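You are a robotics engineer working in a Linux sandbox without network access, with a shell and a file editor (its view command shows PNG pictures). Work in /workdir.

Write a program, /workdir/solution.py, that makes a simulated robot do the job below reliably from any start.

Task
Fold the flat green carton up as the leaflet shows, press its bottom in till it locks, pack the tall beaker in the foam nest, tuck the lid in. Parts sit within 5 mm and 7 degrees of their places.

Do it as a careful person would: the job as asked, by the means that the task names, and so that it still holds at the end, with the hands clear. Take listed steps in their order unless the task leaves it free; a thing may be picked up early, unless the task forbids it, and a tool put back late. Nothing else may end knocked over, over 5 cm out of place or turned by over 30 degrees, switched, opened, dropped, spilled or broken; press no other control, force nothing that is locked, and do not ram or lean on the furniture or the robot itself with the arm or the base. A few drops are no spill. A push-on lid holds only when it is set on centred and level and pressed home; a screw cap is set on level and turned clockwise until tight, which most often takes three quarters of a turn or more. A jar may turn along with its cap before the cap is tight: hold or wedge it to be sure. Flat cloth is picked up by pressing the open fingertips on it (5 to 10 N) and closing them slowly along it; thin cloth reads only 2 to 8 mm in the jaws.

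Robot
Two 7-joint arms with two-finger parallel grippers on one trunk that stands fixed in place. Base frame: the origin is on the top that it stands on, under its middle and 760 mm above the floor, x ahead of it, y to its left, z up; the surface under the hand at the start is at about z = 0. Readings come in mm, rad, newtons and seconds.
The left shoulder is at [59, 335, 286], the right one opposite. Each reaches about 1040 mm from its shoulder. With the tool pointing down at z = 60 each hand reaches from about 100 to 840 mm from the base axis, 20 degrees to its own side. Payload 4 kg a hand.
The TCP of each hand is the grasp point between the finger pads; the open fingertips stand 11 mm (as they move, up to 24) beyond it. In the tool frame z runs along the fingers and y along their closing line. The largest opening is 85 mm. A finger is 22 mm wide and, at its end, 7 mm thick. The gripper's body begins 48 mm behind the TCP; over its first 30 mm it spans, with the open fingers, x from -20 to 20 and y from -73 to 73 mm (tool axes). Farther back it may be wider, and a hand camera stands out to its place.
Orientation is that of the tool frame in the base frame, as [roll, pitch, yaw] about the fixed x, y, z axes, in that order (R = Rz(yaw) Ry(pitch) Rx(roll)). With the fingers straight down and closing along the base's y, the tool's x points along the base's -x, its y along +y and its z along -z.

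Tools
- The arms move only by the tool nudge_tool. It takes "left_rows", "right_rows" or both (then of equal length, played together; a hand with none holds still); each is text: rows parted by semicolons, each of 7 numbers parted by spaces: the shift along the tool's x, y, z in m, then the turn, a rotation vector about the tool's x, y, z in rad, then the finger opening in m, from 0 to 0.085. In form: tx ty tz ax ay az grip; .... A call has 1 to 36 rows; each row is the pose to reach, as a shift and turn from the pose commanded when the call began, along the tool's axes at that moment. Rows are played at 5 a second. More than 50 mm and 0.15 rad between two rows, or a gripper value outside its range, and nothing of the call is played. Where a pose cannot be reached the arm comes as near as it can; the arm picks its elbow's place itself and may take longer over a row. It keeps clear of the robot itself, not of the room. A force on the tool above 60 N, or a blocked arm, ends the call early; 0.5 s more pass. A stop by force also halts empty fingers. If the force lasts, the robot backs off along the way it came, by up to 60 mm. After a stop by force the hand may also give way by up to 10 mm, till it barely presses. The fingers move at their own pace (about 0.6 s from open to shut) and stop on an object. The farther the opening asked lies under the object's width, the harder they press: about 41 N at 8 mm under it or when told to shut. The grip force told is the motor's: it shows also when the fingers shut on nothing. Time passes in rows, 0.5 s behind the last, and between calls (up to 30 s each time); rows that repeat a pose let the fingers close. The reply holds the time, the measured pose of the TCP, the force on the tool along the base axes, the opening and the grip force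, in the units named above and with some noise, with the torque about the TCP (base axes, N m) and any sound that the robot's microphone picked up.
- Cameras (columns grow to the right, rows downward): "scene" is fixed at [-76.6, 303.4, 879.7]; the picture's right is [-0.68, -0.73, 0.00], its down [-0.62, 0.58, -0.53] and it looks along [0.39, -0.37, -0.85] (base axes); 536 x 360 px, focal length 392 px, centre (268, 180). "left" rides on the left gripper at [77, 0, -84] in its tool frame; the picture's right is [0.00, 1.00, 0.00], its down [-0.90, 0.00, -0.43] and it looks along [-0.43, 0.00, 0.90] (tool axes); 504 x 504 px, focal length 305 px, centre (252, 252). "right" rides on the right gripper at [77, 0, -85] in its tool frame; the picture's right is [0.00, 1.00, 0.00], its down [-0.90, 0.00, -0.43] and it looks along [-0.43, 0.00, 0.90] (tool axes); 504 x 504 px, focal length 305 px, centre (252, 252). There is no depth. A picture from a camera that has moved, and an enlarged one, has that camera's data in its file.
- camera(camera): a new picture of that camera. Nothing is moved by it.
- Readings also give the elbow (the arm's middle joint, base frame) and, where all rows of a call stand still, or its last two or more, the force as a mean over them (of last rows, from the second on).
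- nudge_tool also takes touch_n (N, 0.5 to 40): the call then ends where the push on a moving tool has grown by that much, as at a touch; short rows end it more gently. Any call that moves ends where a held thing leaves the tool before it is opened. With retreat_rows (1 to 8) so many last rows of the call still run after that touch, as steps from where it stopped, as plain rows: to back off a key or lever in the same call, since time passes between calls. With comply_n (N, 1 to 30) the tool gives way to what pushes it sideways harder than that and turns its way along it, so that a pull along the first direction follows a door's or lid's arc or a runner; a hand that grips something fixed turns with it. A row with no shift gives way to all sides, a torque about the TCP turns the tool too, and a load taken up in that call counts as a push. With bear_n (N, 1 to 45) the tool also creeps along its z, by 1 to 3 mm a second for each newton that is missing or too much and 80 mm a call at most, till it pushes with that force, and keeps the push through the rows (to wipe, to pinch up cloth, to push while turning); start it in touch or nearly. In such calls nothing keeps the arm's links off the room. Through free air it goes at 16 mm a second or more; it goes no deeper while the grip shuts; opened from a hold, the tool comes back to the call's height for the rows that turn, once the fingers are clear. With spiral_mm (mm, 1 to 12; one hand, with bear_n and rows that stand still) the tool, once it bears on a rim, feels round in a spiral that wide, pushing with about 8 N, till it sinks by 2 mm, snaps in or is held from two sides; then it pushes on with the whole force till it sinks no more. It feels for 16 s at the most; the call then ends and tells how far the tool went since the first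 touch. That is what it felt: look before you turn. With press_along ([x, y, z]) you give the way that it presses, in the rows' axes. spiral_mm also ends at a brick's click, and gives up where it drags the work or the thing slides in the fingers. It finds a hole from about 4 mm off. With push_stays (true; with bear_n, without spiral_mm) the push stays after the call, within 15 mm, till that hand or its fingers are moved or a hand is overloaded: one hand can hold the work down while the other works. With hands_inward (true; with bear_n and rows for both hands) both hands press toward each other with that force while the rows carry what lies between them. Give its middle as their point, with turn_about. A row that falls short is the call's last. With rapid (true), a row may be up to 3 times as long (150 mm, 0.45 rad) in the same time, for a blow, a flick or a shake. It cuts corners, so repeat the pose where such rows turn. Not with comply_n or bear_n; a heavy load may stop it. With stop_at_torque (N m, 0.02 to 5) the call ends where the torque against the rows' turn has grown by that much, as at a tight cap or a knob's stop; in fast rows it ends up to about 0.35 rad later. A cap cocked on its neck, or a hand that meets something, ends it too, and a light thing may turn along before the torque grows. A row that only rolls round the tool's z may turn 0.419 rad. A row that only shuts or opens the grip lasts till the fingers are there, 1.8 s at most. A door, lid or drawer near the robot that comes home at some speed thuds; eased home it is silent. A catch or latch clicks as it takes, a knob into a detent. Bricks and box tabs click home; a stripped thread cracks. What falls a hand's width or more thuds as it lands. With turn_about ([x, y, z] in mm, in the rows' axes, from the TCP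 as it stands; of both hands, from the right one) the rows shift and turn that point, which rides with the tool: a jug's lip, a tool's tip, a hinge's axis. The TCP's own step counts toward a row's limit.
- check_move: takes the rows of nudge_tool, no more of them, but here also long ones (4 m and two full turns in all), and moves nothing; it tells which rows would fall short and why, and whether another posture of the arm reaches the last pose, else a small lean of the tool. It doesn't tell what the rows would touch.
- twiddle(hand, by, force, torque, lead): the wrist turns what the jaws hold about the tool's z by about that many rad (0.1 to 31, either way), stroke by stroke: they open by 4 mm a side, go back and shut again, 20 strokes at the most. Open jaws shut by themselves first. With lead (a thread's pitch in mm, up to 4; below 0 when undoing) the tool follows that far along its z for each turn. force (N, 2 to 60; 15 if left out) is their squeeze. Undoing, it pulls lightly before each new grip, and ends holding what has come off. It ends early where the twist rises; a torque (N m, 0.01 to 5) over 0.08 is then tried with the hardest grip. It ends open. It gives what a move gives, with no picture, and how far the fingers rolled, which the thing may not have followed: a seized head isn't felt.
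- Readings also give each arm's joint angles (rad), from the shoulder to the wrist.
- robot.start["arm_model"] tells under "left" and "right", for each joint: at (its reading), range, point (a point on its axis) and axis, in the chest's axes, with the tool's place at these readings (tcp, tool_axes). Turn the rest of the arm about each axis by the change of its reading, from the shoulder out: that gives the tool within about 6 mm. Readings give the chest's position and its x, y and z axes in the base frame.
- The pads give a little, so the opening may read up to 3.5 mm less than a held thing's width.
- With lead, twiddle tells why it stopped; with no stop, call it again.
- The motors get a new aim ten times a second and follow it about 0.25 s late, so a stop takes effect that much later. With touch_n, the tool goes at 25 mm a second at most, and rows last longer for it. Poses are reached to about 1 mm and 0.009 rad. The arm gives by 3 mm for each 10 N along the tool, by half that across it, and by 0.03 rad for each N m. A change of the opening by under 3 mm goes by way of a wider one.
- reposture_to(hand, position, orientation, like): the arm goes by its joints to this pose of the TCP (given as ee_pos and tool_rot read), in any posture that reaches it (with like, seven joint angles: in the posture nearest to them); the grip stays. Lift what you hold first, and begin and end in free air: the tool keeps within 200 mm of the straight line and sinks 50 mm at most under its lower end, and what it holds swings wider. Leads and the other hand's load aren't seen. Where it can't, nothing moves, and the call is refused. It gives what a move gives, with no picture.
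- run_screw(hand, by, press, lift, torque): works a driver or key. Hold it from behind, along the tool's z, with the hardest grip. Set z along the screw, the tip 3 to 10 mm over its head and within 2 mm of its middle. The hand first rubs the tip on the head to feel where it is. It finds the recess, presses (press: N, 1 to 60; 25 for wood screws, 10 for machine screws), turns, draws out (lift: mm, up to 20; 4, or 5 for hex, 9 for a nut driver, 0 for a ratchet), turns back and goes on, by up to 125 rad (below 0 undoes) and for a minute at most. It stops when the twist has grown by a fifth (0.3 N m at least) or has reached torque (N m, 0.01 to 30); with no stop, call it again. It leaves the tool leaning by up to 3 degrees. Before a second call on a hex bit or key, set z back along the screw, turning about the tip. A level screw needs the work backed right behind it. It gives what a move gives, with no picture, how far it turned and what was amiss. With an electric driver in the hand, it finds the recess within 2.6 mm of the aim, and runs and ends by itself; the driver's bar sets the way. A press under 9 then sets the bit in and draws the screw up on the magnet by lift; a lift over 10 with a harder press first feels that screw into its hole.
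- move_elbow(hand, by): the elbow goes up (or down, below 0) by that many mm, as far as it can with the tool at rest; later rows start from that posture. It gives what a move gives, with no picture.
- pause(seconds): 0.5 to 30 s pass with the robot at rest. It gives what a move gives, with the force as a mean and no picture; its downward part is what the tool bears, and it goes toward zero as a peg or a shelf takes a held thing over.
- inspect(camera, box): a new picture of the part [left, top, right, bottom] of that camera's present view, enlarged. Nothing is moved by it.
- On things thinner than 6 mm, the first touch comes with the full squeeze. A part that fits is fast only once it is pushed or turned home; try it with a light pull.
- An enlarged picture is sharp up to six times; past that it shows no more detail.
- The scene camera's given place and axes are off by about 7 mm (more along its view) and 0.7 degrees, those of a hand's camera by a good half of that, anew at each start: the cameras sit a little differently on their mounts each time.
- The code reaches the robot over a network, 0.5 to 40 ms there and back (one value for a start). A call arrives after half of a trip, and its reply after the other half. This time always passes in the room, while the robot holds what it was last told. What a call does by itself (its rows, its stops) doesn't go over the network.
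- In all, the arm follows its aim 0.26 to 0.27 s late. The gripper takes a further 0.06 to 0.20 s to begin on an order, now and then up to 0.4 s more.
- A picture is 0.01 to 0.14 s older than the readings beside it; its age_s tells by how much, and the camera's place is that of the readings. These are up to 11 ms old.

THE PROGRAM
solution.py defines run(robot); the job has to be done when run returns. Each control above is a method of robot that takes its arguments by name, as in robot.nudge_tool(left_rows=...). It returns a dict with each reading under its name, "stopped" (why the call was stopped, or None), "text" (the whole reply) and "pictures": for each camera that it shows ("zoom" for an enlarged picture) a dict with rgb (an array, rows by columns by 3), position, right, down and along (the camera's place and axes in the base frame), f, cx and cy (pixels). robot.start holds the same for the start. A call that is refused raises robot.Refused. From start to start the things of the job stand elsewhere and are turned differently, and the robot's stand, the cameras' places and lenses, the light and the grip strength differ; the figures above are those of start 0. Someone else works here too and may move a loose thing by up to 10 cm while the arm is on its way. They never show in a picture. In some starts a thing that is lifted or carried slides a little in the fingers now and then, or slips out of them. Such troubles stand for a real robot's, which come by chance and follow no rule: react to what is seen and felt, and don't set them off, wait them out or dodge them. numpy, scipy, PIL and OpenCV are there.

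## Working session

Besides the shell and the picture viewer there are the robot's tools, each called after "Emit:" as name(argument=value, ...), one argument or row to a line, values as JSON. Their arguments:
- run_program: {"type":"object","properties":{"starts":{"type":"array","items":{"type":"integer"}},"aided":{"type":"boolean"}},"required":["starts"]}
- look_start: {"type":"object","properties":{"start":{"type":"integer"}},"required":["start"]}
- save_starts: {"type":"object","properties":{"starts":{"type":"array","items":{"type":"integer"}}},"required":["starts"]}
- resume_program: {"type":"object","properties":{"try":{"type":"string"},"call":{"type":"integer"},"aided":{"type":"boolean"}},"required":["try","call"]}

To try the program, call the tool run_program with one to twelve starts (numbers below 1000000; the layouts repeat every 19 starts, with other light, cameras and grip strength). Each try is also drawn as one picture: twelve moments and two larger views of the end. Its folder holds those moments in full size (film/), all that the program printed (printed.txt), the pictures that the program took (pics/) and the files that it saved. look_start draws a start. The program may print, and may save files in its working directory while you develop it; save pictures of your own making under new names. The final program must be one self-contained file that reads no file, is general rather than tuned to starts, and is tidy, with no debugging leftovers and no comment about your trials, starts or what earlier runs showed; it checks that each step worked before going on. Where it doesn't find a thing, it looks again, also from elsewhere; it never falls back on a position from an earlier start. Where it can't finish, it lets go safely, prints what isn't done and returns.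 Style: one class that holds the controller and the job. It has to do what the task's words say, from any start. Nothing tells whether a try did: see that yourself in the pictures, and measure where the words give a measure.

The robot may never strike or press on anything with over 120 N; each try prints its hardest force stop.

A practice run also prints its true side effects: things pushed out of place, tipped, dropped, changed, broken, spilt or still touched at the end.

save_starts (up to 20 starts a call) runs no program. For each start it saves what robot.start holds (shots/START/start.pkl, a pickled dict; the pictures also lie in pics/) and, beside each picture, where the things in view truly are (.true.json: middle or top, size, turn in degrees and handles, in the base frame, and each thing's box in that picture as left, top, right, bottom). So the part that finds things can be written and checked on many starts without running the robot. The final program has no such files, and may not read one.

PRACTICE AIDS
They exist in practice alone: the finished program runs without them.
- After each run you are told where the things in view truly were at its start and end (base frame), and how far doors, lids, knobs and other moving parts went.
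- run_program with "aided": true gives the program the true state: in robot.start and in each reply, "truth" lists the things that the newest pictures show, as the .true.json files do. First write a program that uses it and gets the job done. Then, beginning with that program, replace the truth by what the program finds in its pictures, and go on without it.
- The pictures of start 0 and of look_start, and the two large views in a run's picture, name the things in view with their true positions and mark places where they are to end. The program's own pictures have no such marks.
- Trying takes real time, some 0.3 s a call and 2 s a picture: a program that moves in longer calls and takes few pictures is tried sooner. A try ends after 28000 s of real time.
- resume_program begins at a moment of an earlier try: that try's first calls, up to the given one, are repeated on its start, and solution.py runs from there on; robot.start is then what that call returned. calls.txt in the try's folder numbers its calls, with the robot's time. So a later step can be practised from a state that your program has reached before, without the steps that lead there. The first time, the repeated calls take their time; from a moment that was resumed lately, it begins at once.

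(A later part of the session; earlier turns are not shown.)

```bash
cd /workdir; ls; wc -l src/*; cat mk.sh
```

```text
dev
mk.sh
pics
runs
shots
solution.py
src
start0
tmp
  172 src/00_head.py
  292 src/10_motion.py
  157 src/20_sight.py
  157 src/25_fit.py
  135 src/27_see.py
  571 src/30_job.py
   89 src/40_run.py
    4 src/99_run.py
 1577 total
#!/bin/bash
# usage: mk.sh dev <most setbacks> [until] [resume pkl] | mk.sh final
cd /workdir
if [ "$1" = final ]; then cat src/[0-9]*.py > solution.py; exit; fi
{ cat src/[0-8]*.py dev/harness.py dev/variant.py; echo "MOST=$2; UNTIL='$3'; RESUME='$4'"; } > solution.py
python3 -m py_compile solution.py && rm -rf __pycache__
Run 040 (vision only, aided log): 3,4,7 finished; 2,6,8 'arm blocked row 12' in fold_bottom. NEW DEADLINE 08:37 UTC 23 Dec
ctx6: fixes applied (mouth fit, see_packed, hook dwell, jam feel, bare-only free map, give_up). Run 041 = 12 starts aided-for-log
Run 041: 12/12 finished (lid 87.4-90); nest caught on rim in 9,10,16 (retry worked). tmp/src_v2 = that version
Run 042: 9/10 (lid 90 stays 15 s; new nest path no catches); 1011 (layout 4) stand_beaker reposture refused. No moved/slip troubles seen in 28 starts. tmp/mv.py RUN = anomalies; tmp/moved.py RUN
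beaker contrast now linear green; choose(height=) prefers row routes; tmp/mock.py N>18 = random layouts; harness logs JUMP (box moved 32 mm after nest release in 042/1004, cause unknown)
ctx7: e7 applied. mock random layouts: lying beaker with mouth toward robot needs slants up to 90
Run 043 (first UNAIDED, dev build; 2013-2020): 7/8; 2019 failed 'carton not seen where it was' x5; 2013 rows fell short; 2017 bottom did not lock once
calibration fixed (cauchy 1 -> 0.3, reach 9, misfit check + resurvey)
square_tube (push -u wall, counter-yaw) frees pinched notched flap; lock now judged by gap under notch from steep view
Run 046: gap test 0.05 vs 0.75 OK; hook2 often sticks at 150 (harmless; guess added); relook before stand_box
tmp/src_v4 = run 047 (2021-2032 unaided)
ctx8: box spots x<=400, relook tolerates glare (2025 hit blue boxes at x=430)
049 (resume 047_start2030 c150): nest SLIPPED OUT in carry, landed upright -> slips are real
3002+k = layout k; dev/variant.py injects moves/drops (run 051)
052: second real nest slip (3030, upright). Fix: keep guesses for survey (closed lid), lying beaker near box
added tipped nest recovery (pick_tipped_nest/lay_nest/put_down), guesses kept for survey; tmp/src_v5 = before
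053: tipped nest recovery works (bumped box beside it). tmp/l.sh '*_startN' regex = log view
```

```bash
cd /workdir; cat src/00_head.py src/10_motion.py
```

```text
"""Folds the green carton, locks its bottom, packs nest and beaker and tucks the lid in.

Lengths are in mm and angles in degrees. A pose is a 4 x 4 matrix in the robot's base frame.
The carton's frame lies in the middle of its printed front wall: x runs across that wall,
y towards the lid and z out of the carton.
"""
import collections
import itertools
from types import SimpleNamespace

import cv2
import numpy as np
from scipy.optimize import least_squares
from scipy.spatial import ConvexHull
from scipy.spatial.transform import Rotation

X, Y, Z = np.eye(3)
HANDS = ('left', 'right')


def sin(angle):
    return np.sin(np.radians(angle))


def cos(angle):
    return np.cos(np.radians(angle))


def unit(vectors):
    vectors = np.asarray(vectors, float)
    return vectors / (np.linalg.norm(vectors, axis=-1, keepdims=True) + 1e-12)


def heading(vector):
    return np.degrees(np.arctan2(vector[1], vector[0]))


def angle_between(a, b):
    return np.degrees(np.arccos(np.clip(unit(a) @ unit(b), -1, 1)))


def shift(*offset):
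    pose = np.eye(4)
    pose[:3, 3] = np.hstack(offset)
    return pose


def spin(vector):
    """The turn by a rotation vector given in degrees."""
    pose = np.eye(4)
    pose[:3, :3] = cv2.Rodrigues(np.radians(np.asarray(vector, float)))[0]
    return pose


def turn_of(pose):
    """The rotation vector of a pose, in degrees."""
    return np.degrees(Rotation.from_matrix(pose[:3, :3]).as_rotvec())


def aimed(z, y):
    """The turn whose z axis is z and whose y axis is nearest to y."""
    z = unit(z)
    y = unit(y - z * np.dot(y, z))
    pose = np.eye(4)
    pose[:3, :3] = np.column_stack([np.cross(y, z), y, z])
    return pose


def downward(yaw):
    """Fingers straight down, the hand's camera on the side that this heading points to."""
    return spin(Z * yaw) @ aimed(-Z, -Y)


def placed(position, pose):
    pose = pose.copy()
    pose[:3, 3] = position
    return pose


def inverse(pose):
    return np.linalg.inv(pose)


def carried(pose, points):
    return np.asarray(points, float) @ pose[:3, :3].T + pose[:3, 3]


def model(pose, angles=None):
    """A thing's pose and, for the carton, the angles of its folds."""
    return SimpleNamespace(pose=pose, angles=dict(angles or {}))


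def tip_reach(opening):
    """How far the fingertips stand beyond the TCP at an opening."""
    return 11 + 57 * (np.cos(np.arcsin(opening / 114 - 0.1045)) - 0.766)


def project(view, points):
    """Pixels (as array indices) of points given in the base frame."""
    local = (points - view.pose[:3, 3]) @ view.pose[:3, :3]
    return local[..., :2] / np.maximum(local[..., 2:], 1) * view.focal + view.centre


def rays(view, pixels):
    flat = (np.asarray(pixels, float) - view.centre) / view.focal
    return np.concatenate([flat, np.ones(flat.shape[:-1] + (1,))], -1) @ view.pose[:3, :3].T


def sample(image, pixels):
    """Bilinear look-up, zero outside of the image."""
    pixels = np.float32(np.atleast_2d(pixels))
    grid = pixels if pixels.ndim == 3 else pixels[None]
    values = cv2.remap(image, grid, None, cv2.INTER_LINEAR)
    return values if pixels.ndim == 3 else values[0]


def inside(polygon, points):
    """Which points lie in a polygon."""
    x, y = points[..., :1], points[..., 1:2]
    (x0, y0), (x1, y1) = polygon.T, np.roll(polygon, 1, 0).T
    return (((y0 > y) != (y1 > y)) & (x < x0 + (y - y0) * (x1 - x0) / (y1 - y0 + 1e-9))).sum(-1) % 2 == 1


def edge_normals(pixels, along, outward):
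    """Unit normals of edges through pixels and along, pointing to the side of outward."""
    normals = unit(along - pixels)[:, ::-1] * [1, -1]
    return normals * np.sign(((outward - pixels) * normals).sum(1, keepdims=True))


def find_edges(image, pixels, normals, reach):
    """Offset along each normal at which the image drops most steeply, and the size of that drop."""
    steps = np.arange(-reach - 2, reach + 2.1, 0.5)
    line = pixels[:, None] + normals[:, None] * steps[:, None]
    along = (normals[:, ::-1] * [1.5, -1.5])[:, None]
    profile = sum(sample(image, line + side * along) for side in (-1, 0, 1)) / 3
    drop = profile[:, :-6] - profile[:, 6:]
    middle = steps[3:-3]
    best = 1 + (drop * (1 - 0.4 * (middle / (reach + 1)) ** 2))[:, 1:-1].argmax(1)
    slope = profile[:, :-1] - profile[:, 1:]
    near = best[:, None] + np.arange(6)
    weight = np.maximum(np.take_along_axis(slope, near, 1), 0) ** 2 + 1e-12
    offset = (weight * (steps[near] + 0.25)).sum(1) / weight.sum(1)
    return offset, drop[np.arange(len(best)), best]


def outline(*corners):
    """A flat polygon's points, at most 5 mm apart."""
    corners = np.array([(x, y, 0) for x, y in corners], float)
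    return np.vstack([np.linspace(a, b, int(np.linalg.norm(b - a) / 5) + 1, endpoint=False)
                      for a, b in zip(corners, np.roll(corners, -1, 0))])


def mirrored(*corners):
    """The outline of which these corners are the right half."""
    return outline(*corners, *((-x, y) for x, y in corners[::-1]))


NEST = (51.2, 46.5, 23)
RING = np.array([(cos(angle), sin(angle), 0) for angle in range(0, 360, 8)])
SHAPES = {
    'front': mirrored((54, -60), (54, 60)),
    'side': mirrored((49, -60), (49, 60)),
    'notched': mirrored((53.6, 0), (53.1, -66.6), (27.2, -66.6), (27.2, -42.9)),
    'hook1': outline((-45.8, 0), (47.4, 0), (46.9, -47.3), (9, -47.3), (9, -29.5)),
    'tongue': mirrored((52.7, 0), (26.4, -49), (24.9, -64)),
    'dust1': outline((-45.5, 0), (46.3, 0), (27.2, 40.6), (-40.7, 40.6)),
    'lid': mirrored((54, 0), (54, 98.5)),
    'tuck': mirrored((53, 0), (53, 10), (45.5, 18)),
    'nest': mirrored((NEST[0], -NEST[1]), NEST[:2]),
    'hole': RING * 31,
    'beaker': np.vstack([RING * radius + height * Z for radius, height in ((29, 46), (27.5, -36), (23, -46))])}
SHAPES.update(hook2=SHAPES['hook1'] * [-1, 1, 1], dust2=SHAPES['dust1'] * [-1, 1, 1])


class Setback(Exception):
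    """A step did not work; the job looks at what there is and carries on from there."""


class Packer:
    """Controller and job."""

    MOUNT = shift(76.8, 0, -84.6) @ aimed([-0.4298, 0, 0.9029], np.array([-0.9029, 0, -0.4298]))
    CRUISE = 300
    WIDTHS = {'carton': (15, 21, 29), 'nest': (8, 11, 20), 'tipped nest': (38, 42, 52),
              'beaker': (48, 53, 60), 'tipped beaker': (48, 52, 60)}
    PARK = {'left': shift(480, 420, 400) @ downward(20), 'right': shift(380, -400, 400) @ downward(-20)}
    AIR = shift(418, -45, 415) @ spin(Z * 175)
    HULL = np.array([[0, 0, -20, 14], [0, 0, -65, 36], [0, 0, -120, 42], [0, 0, -190, 50], [0, 0, -260, 55],
                     [0, 0, -320, 60], [80, 0, -95, 26]], float)
    TABLE = np.stack(np.meshgrid(np.arange(40, 640, 5.), np.arange(-400, 640, 5.), 0, indexing='ij'), -1)[:, :, 0]
    FOOTPRINT = np.array([(-152, 178), (-42, 178), (-42, 103), (55, 103), (55, -126), (-126, -126), (-152, -110)], float)

    def __init__(self, robot):
        self.robot = robot
        self.reading = robot.start
        self.arms = robot.start['arm_model']
        self.chest = np.array(robot.start['chest position'], float)
        self.aim = {hand: self.measured(hand) for hand in HANDS}
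        self.grip = {hand: 85.0 for hand in HANDS}
        self.correction = {hand: np.eye(4) for hand in HANDS}
        self.misfit = {hand: np.inf for hand in HANDS}
        self.table_colour = {}
        self.carton = self.nest = self.beaker = self.free = None
        self.holding = {hand: None for hand in HANDS}
        self.held = np.eye(4)
        self.packed, self.released = [], None
        self.guesses = [{}]
        self.surveyed = self.creased = False
        self.tries = collections.Counter()

    # ------------------------------------------------------------------ readings and rows

    def measured(self, hand):
        pose = shift(self.reading[hand + '_ee_pos'])
        pose[:3, :3] = Rotation.from_euler('xyz', self.reading[hand + '_tool_rot']).as_matrix()
        return pose

    def joints(self, hand):
        return np.array(self.reading[hand + '_joint angles'], float)

    def opening(self, hand):
        return self.reading[hand + '_opening']

    def force(self, hand):
        return np.array(self.reading.get(hand + '_mean force', self.reading[hand + '_wrist_force']), float)

    def settle(self, seconds=0.5):
        """Lets the arms come to rest and takes where they are as what they were told."""
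        self.reading = self.robot.pause(seconds=seconds)
        for hand in HANDS:
            if np.linalg.norm(self.force(hand)) < 3:
                self.aim[hand] = self.measured(hand)

    @staticmethod
    def between(start, goal, speed, turn):
        """Evenly spaced poses from start (left out) to goal, at most speed mm and turn degrees apart."""
        way, vector = goal[:3, 3] - start[:3, 3], turn_of(inverse(start) @ goal)
        count = max(1, int(np.ceil(max(np.linalg.norm(way) / speed, np.linalg.norm(vector) / turn) - 1e-6)))
        return [shift(way * part) @ start @ spin(vector * part) for part in np.arange(1, count + 1) / count]

    def rows(self, hand, steps, speed, turn):
        """A step is a pose, an opening or a pair of both."""
        pose, grip, rows = self.aim[hand], self.grip[hand], []
        for step in steps:
            goal, grip = step if isinstance(step, tuple) else (pose, step) if np.isscalar(step) else (step, grip)
            rows += [(stop, grip) for stop in self.between(pose, goal, speed, turn)]
            pose = goal
        return rows

    def play(self, steps, speed=45, turn=8.2, **options):
        """Moves the hands through their steps together. Returns why that was stopped, or None."""
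        rows = {hand: self.rows(hand, own, speed, turn) for hand, own in steps.items()}
        count = max(map(len, rows.values()))
        rows = {hand: own + own[-1:] * (count - len(own)) for hand, own in rows.items()}
        while count:
            changes = {hand: [inverse(self.aim[hand]) @ pose for pose, _ in own[:36]] for hand, own in rows.items()}
            size = min(next((k for k, change in enumerate(own) if np.trace(change) < 0.12), len(own))
                       for own in changes.values())
            texts = {hand + '_rows': '; '.join(
                ' '.join('%.5f' % value for value in (*change[:3, 3] / 1000, *np.radians(turn_of(change)), grip / 1000))
                for change, (_, grip) in zip(changes[hand][:size], own)) for hand, own in rows.items()}
            self.reading = self.robot.nudge_tool(**texts, **options)
            for hand, own in rows.items():
                self.aim[hand], self.grip[hand] = own[size - 1]
                del own[:size]
            count -= size
            why = self.reading['stopped']
            if not why and any(np.linalg.norm((self.measured(h) - self.aim[h])[:3, 3]) > 15 for h in rows):
                why = 'a row fell short'
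            if why:
                self.reading = self.robot.pause(seconds=0.5)
                for hand in rows:
                    self.aim[hand] = self.measured(hand)
                    if self.reading[hand + '_finger_force'] < 3:
                        self.grip[hand] = float(np.clip(self.opening(hand), 0, 85))
                return why
        return None

    def move(self, hand, *steps, **options):
        """A move that is meant to run to its end."""
        why = self.play({hand: steps}, **options)
        if why:
            raise Setback('the %s hand was stopped: %s' % (hand, why))

    def feel(self, hand, *steps, limit, speed=5, **options):
        """A slow move that ends at a touch of limit newtons. Tells whether there was one."""
        why = self.play({hand: steps}, speed=speed, touch_n=limit, **options)
        if why and 'force' not in why:
            raise Setback('the %s hand was stopped: %s' % (hand, why))
        return bool(why)

    def arrive(self, hand, pose, **options):
        """Goes to a pose and takes out what is left of the error there."""
        self.move(hand, pose, pose, **options)
        self.settle()
        self.move(hand, pose)

    # ------------------------------------------------------------------ planning

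    def chain(self, hand, joints):
        """The tool's pose and the joints' points and axes."""
        arm, pose, points, axes = self.arms[hand], shift(self.chest), [], []
        for axis, point, zero, angle in zip(arm['axis'], arm['point'], arm['at'], joints):
            points.append(pose[:3, :3] @ point + pose[:3, 3])
            axes.append(pose[:3, :3] @ axis)
            link = spin(np.multiply(axis, np.degrees(angle - zero)))
            link[:3, 3] = point - link[:3, :3] @ point
            pose = pose @ link
        tool = shift(arm['tcp'])
        tool[:3, :3] = np.transpose(arm['tool_axes'])
        return pose @ tool, np.array(points), np.array(axes)

    def joint_step(self, hand, joints, goal, rise=0.0):
        """The least change of the joints towards a pose, raising the elbow too, and the error before it."""
        tool, points, axes = self.chain(hand, joints)
        error = np.r_[(goal - tool)[:3, 3] / 300, np.radians(turn_of(goal @ inverse(tool)))]
        jacobian = np.vstack([np.cross(axes, tool[:3, 3] - points).T / 300, axes.T])
        solver = jacobian.T @ np.linalg.inv(jacobian @ jacobian.T + 1e-3 * np.eye(6))
        lift = np.r_[np.cross(axes[:3], points[3] - points[:3])[:, 2] / 300 * rise, np.zeros(4)]
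        step = solver @ error + lift - solver @ jacobian @ lift
        return step * min(1, 0.4 / (abs(step).max() + 1e-9)), np.linalg.norm(error) * 300

    def margin(self, hand, joints):
        """How far the joints are from their limits, and the elbow from straight, in radians."""
        low, high = np.transpose(self.arms[hand]['range'])
        return min((np.minimum(joints - low, high - joints) * [1, 1, 1, 2.5, 1, 2, 0.5]).min(), joints[3] - 0.3)

    def posture(self, hand, pose):
        """Joints that reach a pose with the elbow up, and their margin (below 0 if none do)."""
        wrist = carried(pose, -309 * Z) - self.shoulder(hand)
        joints = np.array([np.radians(heading(wrist)) * (-1 if hand == 'left' else 1), 0.5, 0, 1.6, 0, 1.2, 0])
        for count in range(36):
            step, error = self.joint_step(hand, joints, pose, rise=0.6 * (count < 30))
            joints = (joints + step + np.pi) % (2 * np.pi) - np.pi
        return joints, self.margin(hand, joints) - error / 20

    def shoulder(self, hand):
        return self.chest + self.arms[hand]['point'][1]

    def follow(self, hand, joints, poses):
        """The joints after these poses, as the controller would move them, and the least margin on the way."""
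        worst = np.inf
        for pose in poses:
            for _ in range(3):
                step, error = self.joint_step(hand, joints, pose)
                joints = joints + step
            worst = min(worst, self.margin(hand, joints) - error / 50)
        return joints, worst

    def raise_elbow(self, hand):
        """Turns the elbow back to the top if it has swung out."""
        _, points, _ = self.chain(hand, self.joints(hand))
        line = unit(points[5] - points[1])
        out, top = (way - line * (way @ line) for way in (points[3] - points[1], Z))
        if angle_between(out, top) > 12:
            self.reading = self.robot.move_elbow(hand=hand, by=300)

    def lifted(self, hand, pose, height, reach=670):
        """A pose raised to a height, or as near to that as the arm's length allows."""
        wrist = carried(pose, -309 * Z) - self.shoulder(hand)
        spare = np.sqrt(max(0, reach ** 2 - wrist[:2] @ wrist[:2])) - wrist[2]
        return shift(Z * max(0, min(height - pose[2, 3], spare))) @ pose

    def route(self, hand, goal, height, lead):
        """Poses up to a height, across and down to the goal, rolling the way that the wrist can go.

        All but the roll is done within the first part of the way across that lead tells."""
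        start = self.aim[hand]
        first, last = self.lifted(hand, start, height), self.lifted(hand, goal, height)
        way, change = (last - first)[:3, 3], inverse(first) @ last
        swing = unit(np.cross(Z, change[:3, 2])) * angle_between(Z, change[:3, 2])
        roll = turn_of(spin(-swing) @ change)[2]
        rise = self.between(start, first, 44, 8) if first[2, 3] > start[2, 3] else []
        descent = self.between(last, goal, 35, 8) if last[2, 3] > goal[2, 3] else []
        best = (-0.03, None)
        for twist in sorted((roll - 360, roll, roll + 360), key=abs):
            count = int(max(np.linalg.norm(way) / 44 / lead, np.hypot(twist, np.linalg.norm(swing) / lead) / 7.5)) + 1
            poses = rise + [shift(way * min(1, part / lead)) @ first @ spin(swing * min(1, part / lead))
                            @ spin(Z * twist * part) for part in np.arange(1, count + 1) / count] + descent
            best = max(best, (self.follow(hand, self.joints(hand), poses)[1], poses), key=lambda route: route[0])
            if best[0] > 0.06:
                break
        return best[1], first, last

    def travel(self, hand, goal, grip=None, height=CRUISE, lead=1.0):
        """Takes a hand to a pose through the free air above the work."""
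        poses, first, last = self.route(hand, goal, height, lead)
        if poses is None:
            self.move(hand, first)
            self.raise_elbow(hand)
            poses, first, last = self.route(hand, goal, height, lead)
        if poses is None:
            self.reposture(hand, last)
            poses = [last, goal]
        self.move(hand, *poses[:-1], (poses[-1], self.grip[hand] if grip is None else grip), turn=8.5)
        self.raise_elbow(hand)

    def reposture(self, hand, pose):
        """Goes to a pose by the joints, with the elbow up if there is a way to that."""
        goal = dict(hand=hand, position=pose[:3, 3].tolist(),
                    orientation=Rotation.from_matrix(pose[:3, :3]).as_euler('xyz').tolist())
        try:
            self.reading = self.robot.reposture_to(**goal, like=np.clip(self.posture(hand, pose)[0], -3.04, 3.04).tolist())
        except self.robot.Refused:
            self.reading = self.robot.reposture_to(**goal)
        self.settle()
        self.raise_elbow(hand)

    def clearance(self, pose, opening, ignore=()):
        """The least gap between a hand at this pose and the table, the room and the things of the job."""
        knuckles = [[0, side * (opening / 3 + 24), -50, 20] for side in (-1, 1)]
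        hull = np.vstack([self.HULL, knuckles])
        points, radii = carried(pose, hull[:, :3]), hull[:, 3]
        x, y, z = points.T
        clutter = 45 * (hull[:, 2] < -80) * (self.room(self.free, points) < radii / 2)
        gaps = [z - clutter, 570 - y, np.maximum(0.9 * (470 + 0.45 * z - x), z - 285), np.hypot(x, y) - 50]
        gaps += [np.hypot(*(points - self.shoulder(hand))[:, :2].T) - 85 for hand in HANDS]
        for name, centre, radius, top in self.obstacles():
            if name not in ignore:
                aside = np.hypot(x - centre[0], y - centre[1]) - radius
                gaps.append(np.where((aside > 0) & (z > top), np.hypot(aside, z - top), np.maximum(aside, z - top)))
        return (np.array(gaps) - radii).min()

    def obstacles(self):
        """Upright cylinders round the things of the job: name, middle, radius and top."""
        found = []
        if self.nest is not None:
            found.append(('nest', self.nest[:3, 3], 62, self.nest[2, 3] + 26))
        if self.beaker is not None:
            found.append(('beaker', self.beaker[:3, 3], 30, self.beaker[2, 3] + 46))
        if self.carton is not None and self.standing():
            found += [('box', self.box(across, front, 0)[:3, 3], 34, 165) for across in (-34, 34) for front in (-22, 22)]
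            found += [('lid', self.box(across, -54, 0)[:3, 3], 20, 240) for across in (-40, 0, 40)]
        return found

    def choose(self, hand, options, opening, ignore=(), wanted=0.22, height=0):
        """Of (cost, pose, data) the cheapest that the arm reaches, with gaps and joint margins counted in.

        With a height to travel at, a pose costs more if the arm would have to change its posture for it."""
        rated = sorted(((cost + 2 * max(0, 25 - self.clearance(pose, opening, ignore)), pose, data)
                        for cost, pose, data in options
                        if self.in_reach(hand, pose) and self.in_reach(hand, self.lifted(hand, pose, height))),
                       key=lambda option: option[0])
        best = (np.inf, None, None)
        for cost, pose, data in rated:
            if cost >= best[0]:
                break
            margin = self.posture(hand, pose)[1]
            cost += 500 * max(0, wanted - margin)
            if margin > 0.02 and cost < best[0]:
                cost += 20 * (height > 0 and self.route(hand, pose, height, 1)[0] is None)
                best = min(best, (cost, pose, data), key=lambda option: option[0])
        if best[1] is None:
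            raise Setback('the %s arm finds no way to reach there' % hand)
        return best[1:]

    def in_reach(self, hand, pose):
        return 280 < np.linalg.norm(carried(pose, -309 * Z) - self.shoulder(hand)) < 718

    def viewpoint(self, target, along, right, distance, above=14):
        """The tool's pose that shows the target so many degrees above the picture's middle."""
        along = unit(along)
        camera = shift(target - along * distance) @ aimed(along, np.cross(along, right)) @ spin(-above * X)
        return camera @ inverse(self.MOUNT)
```

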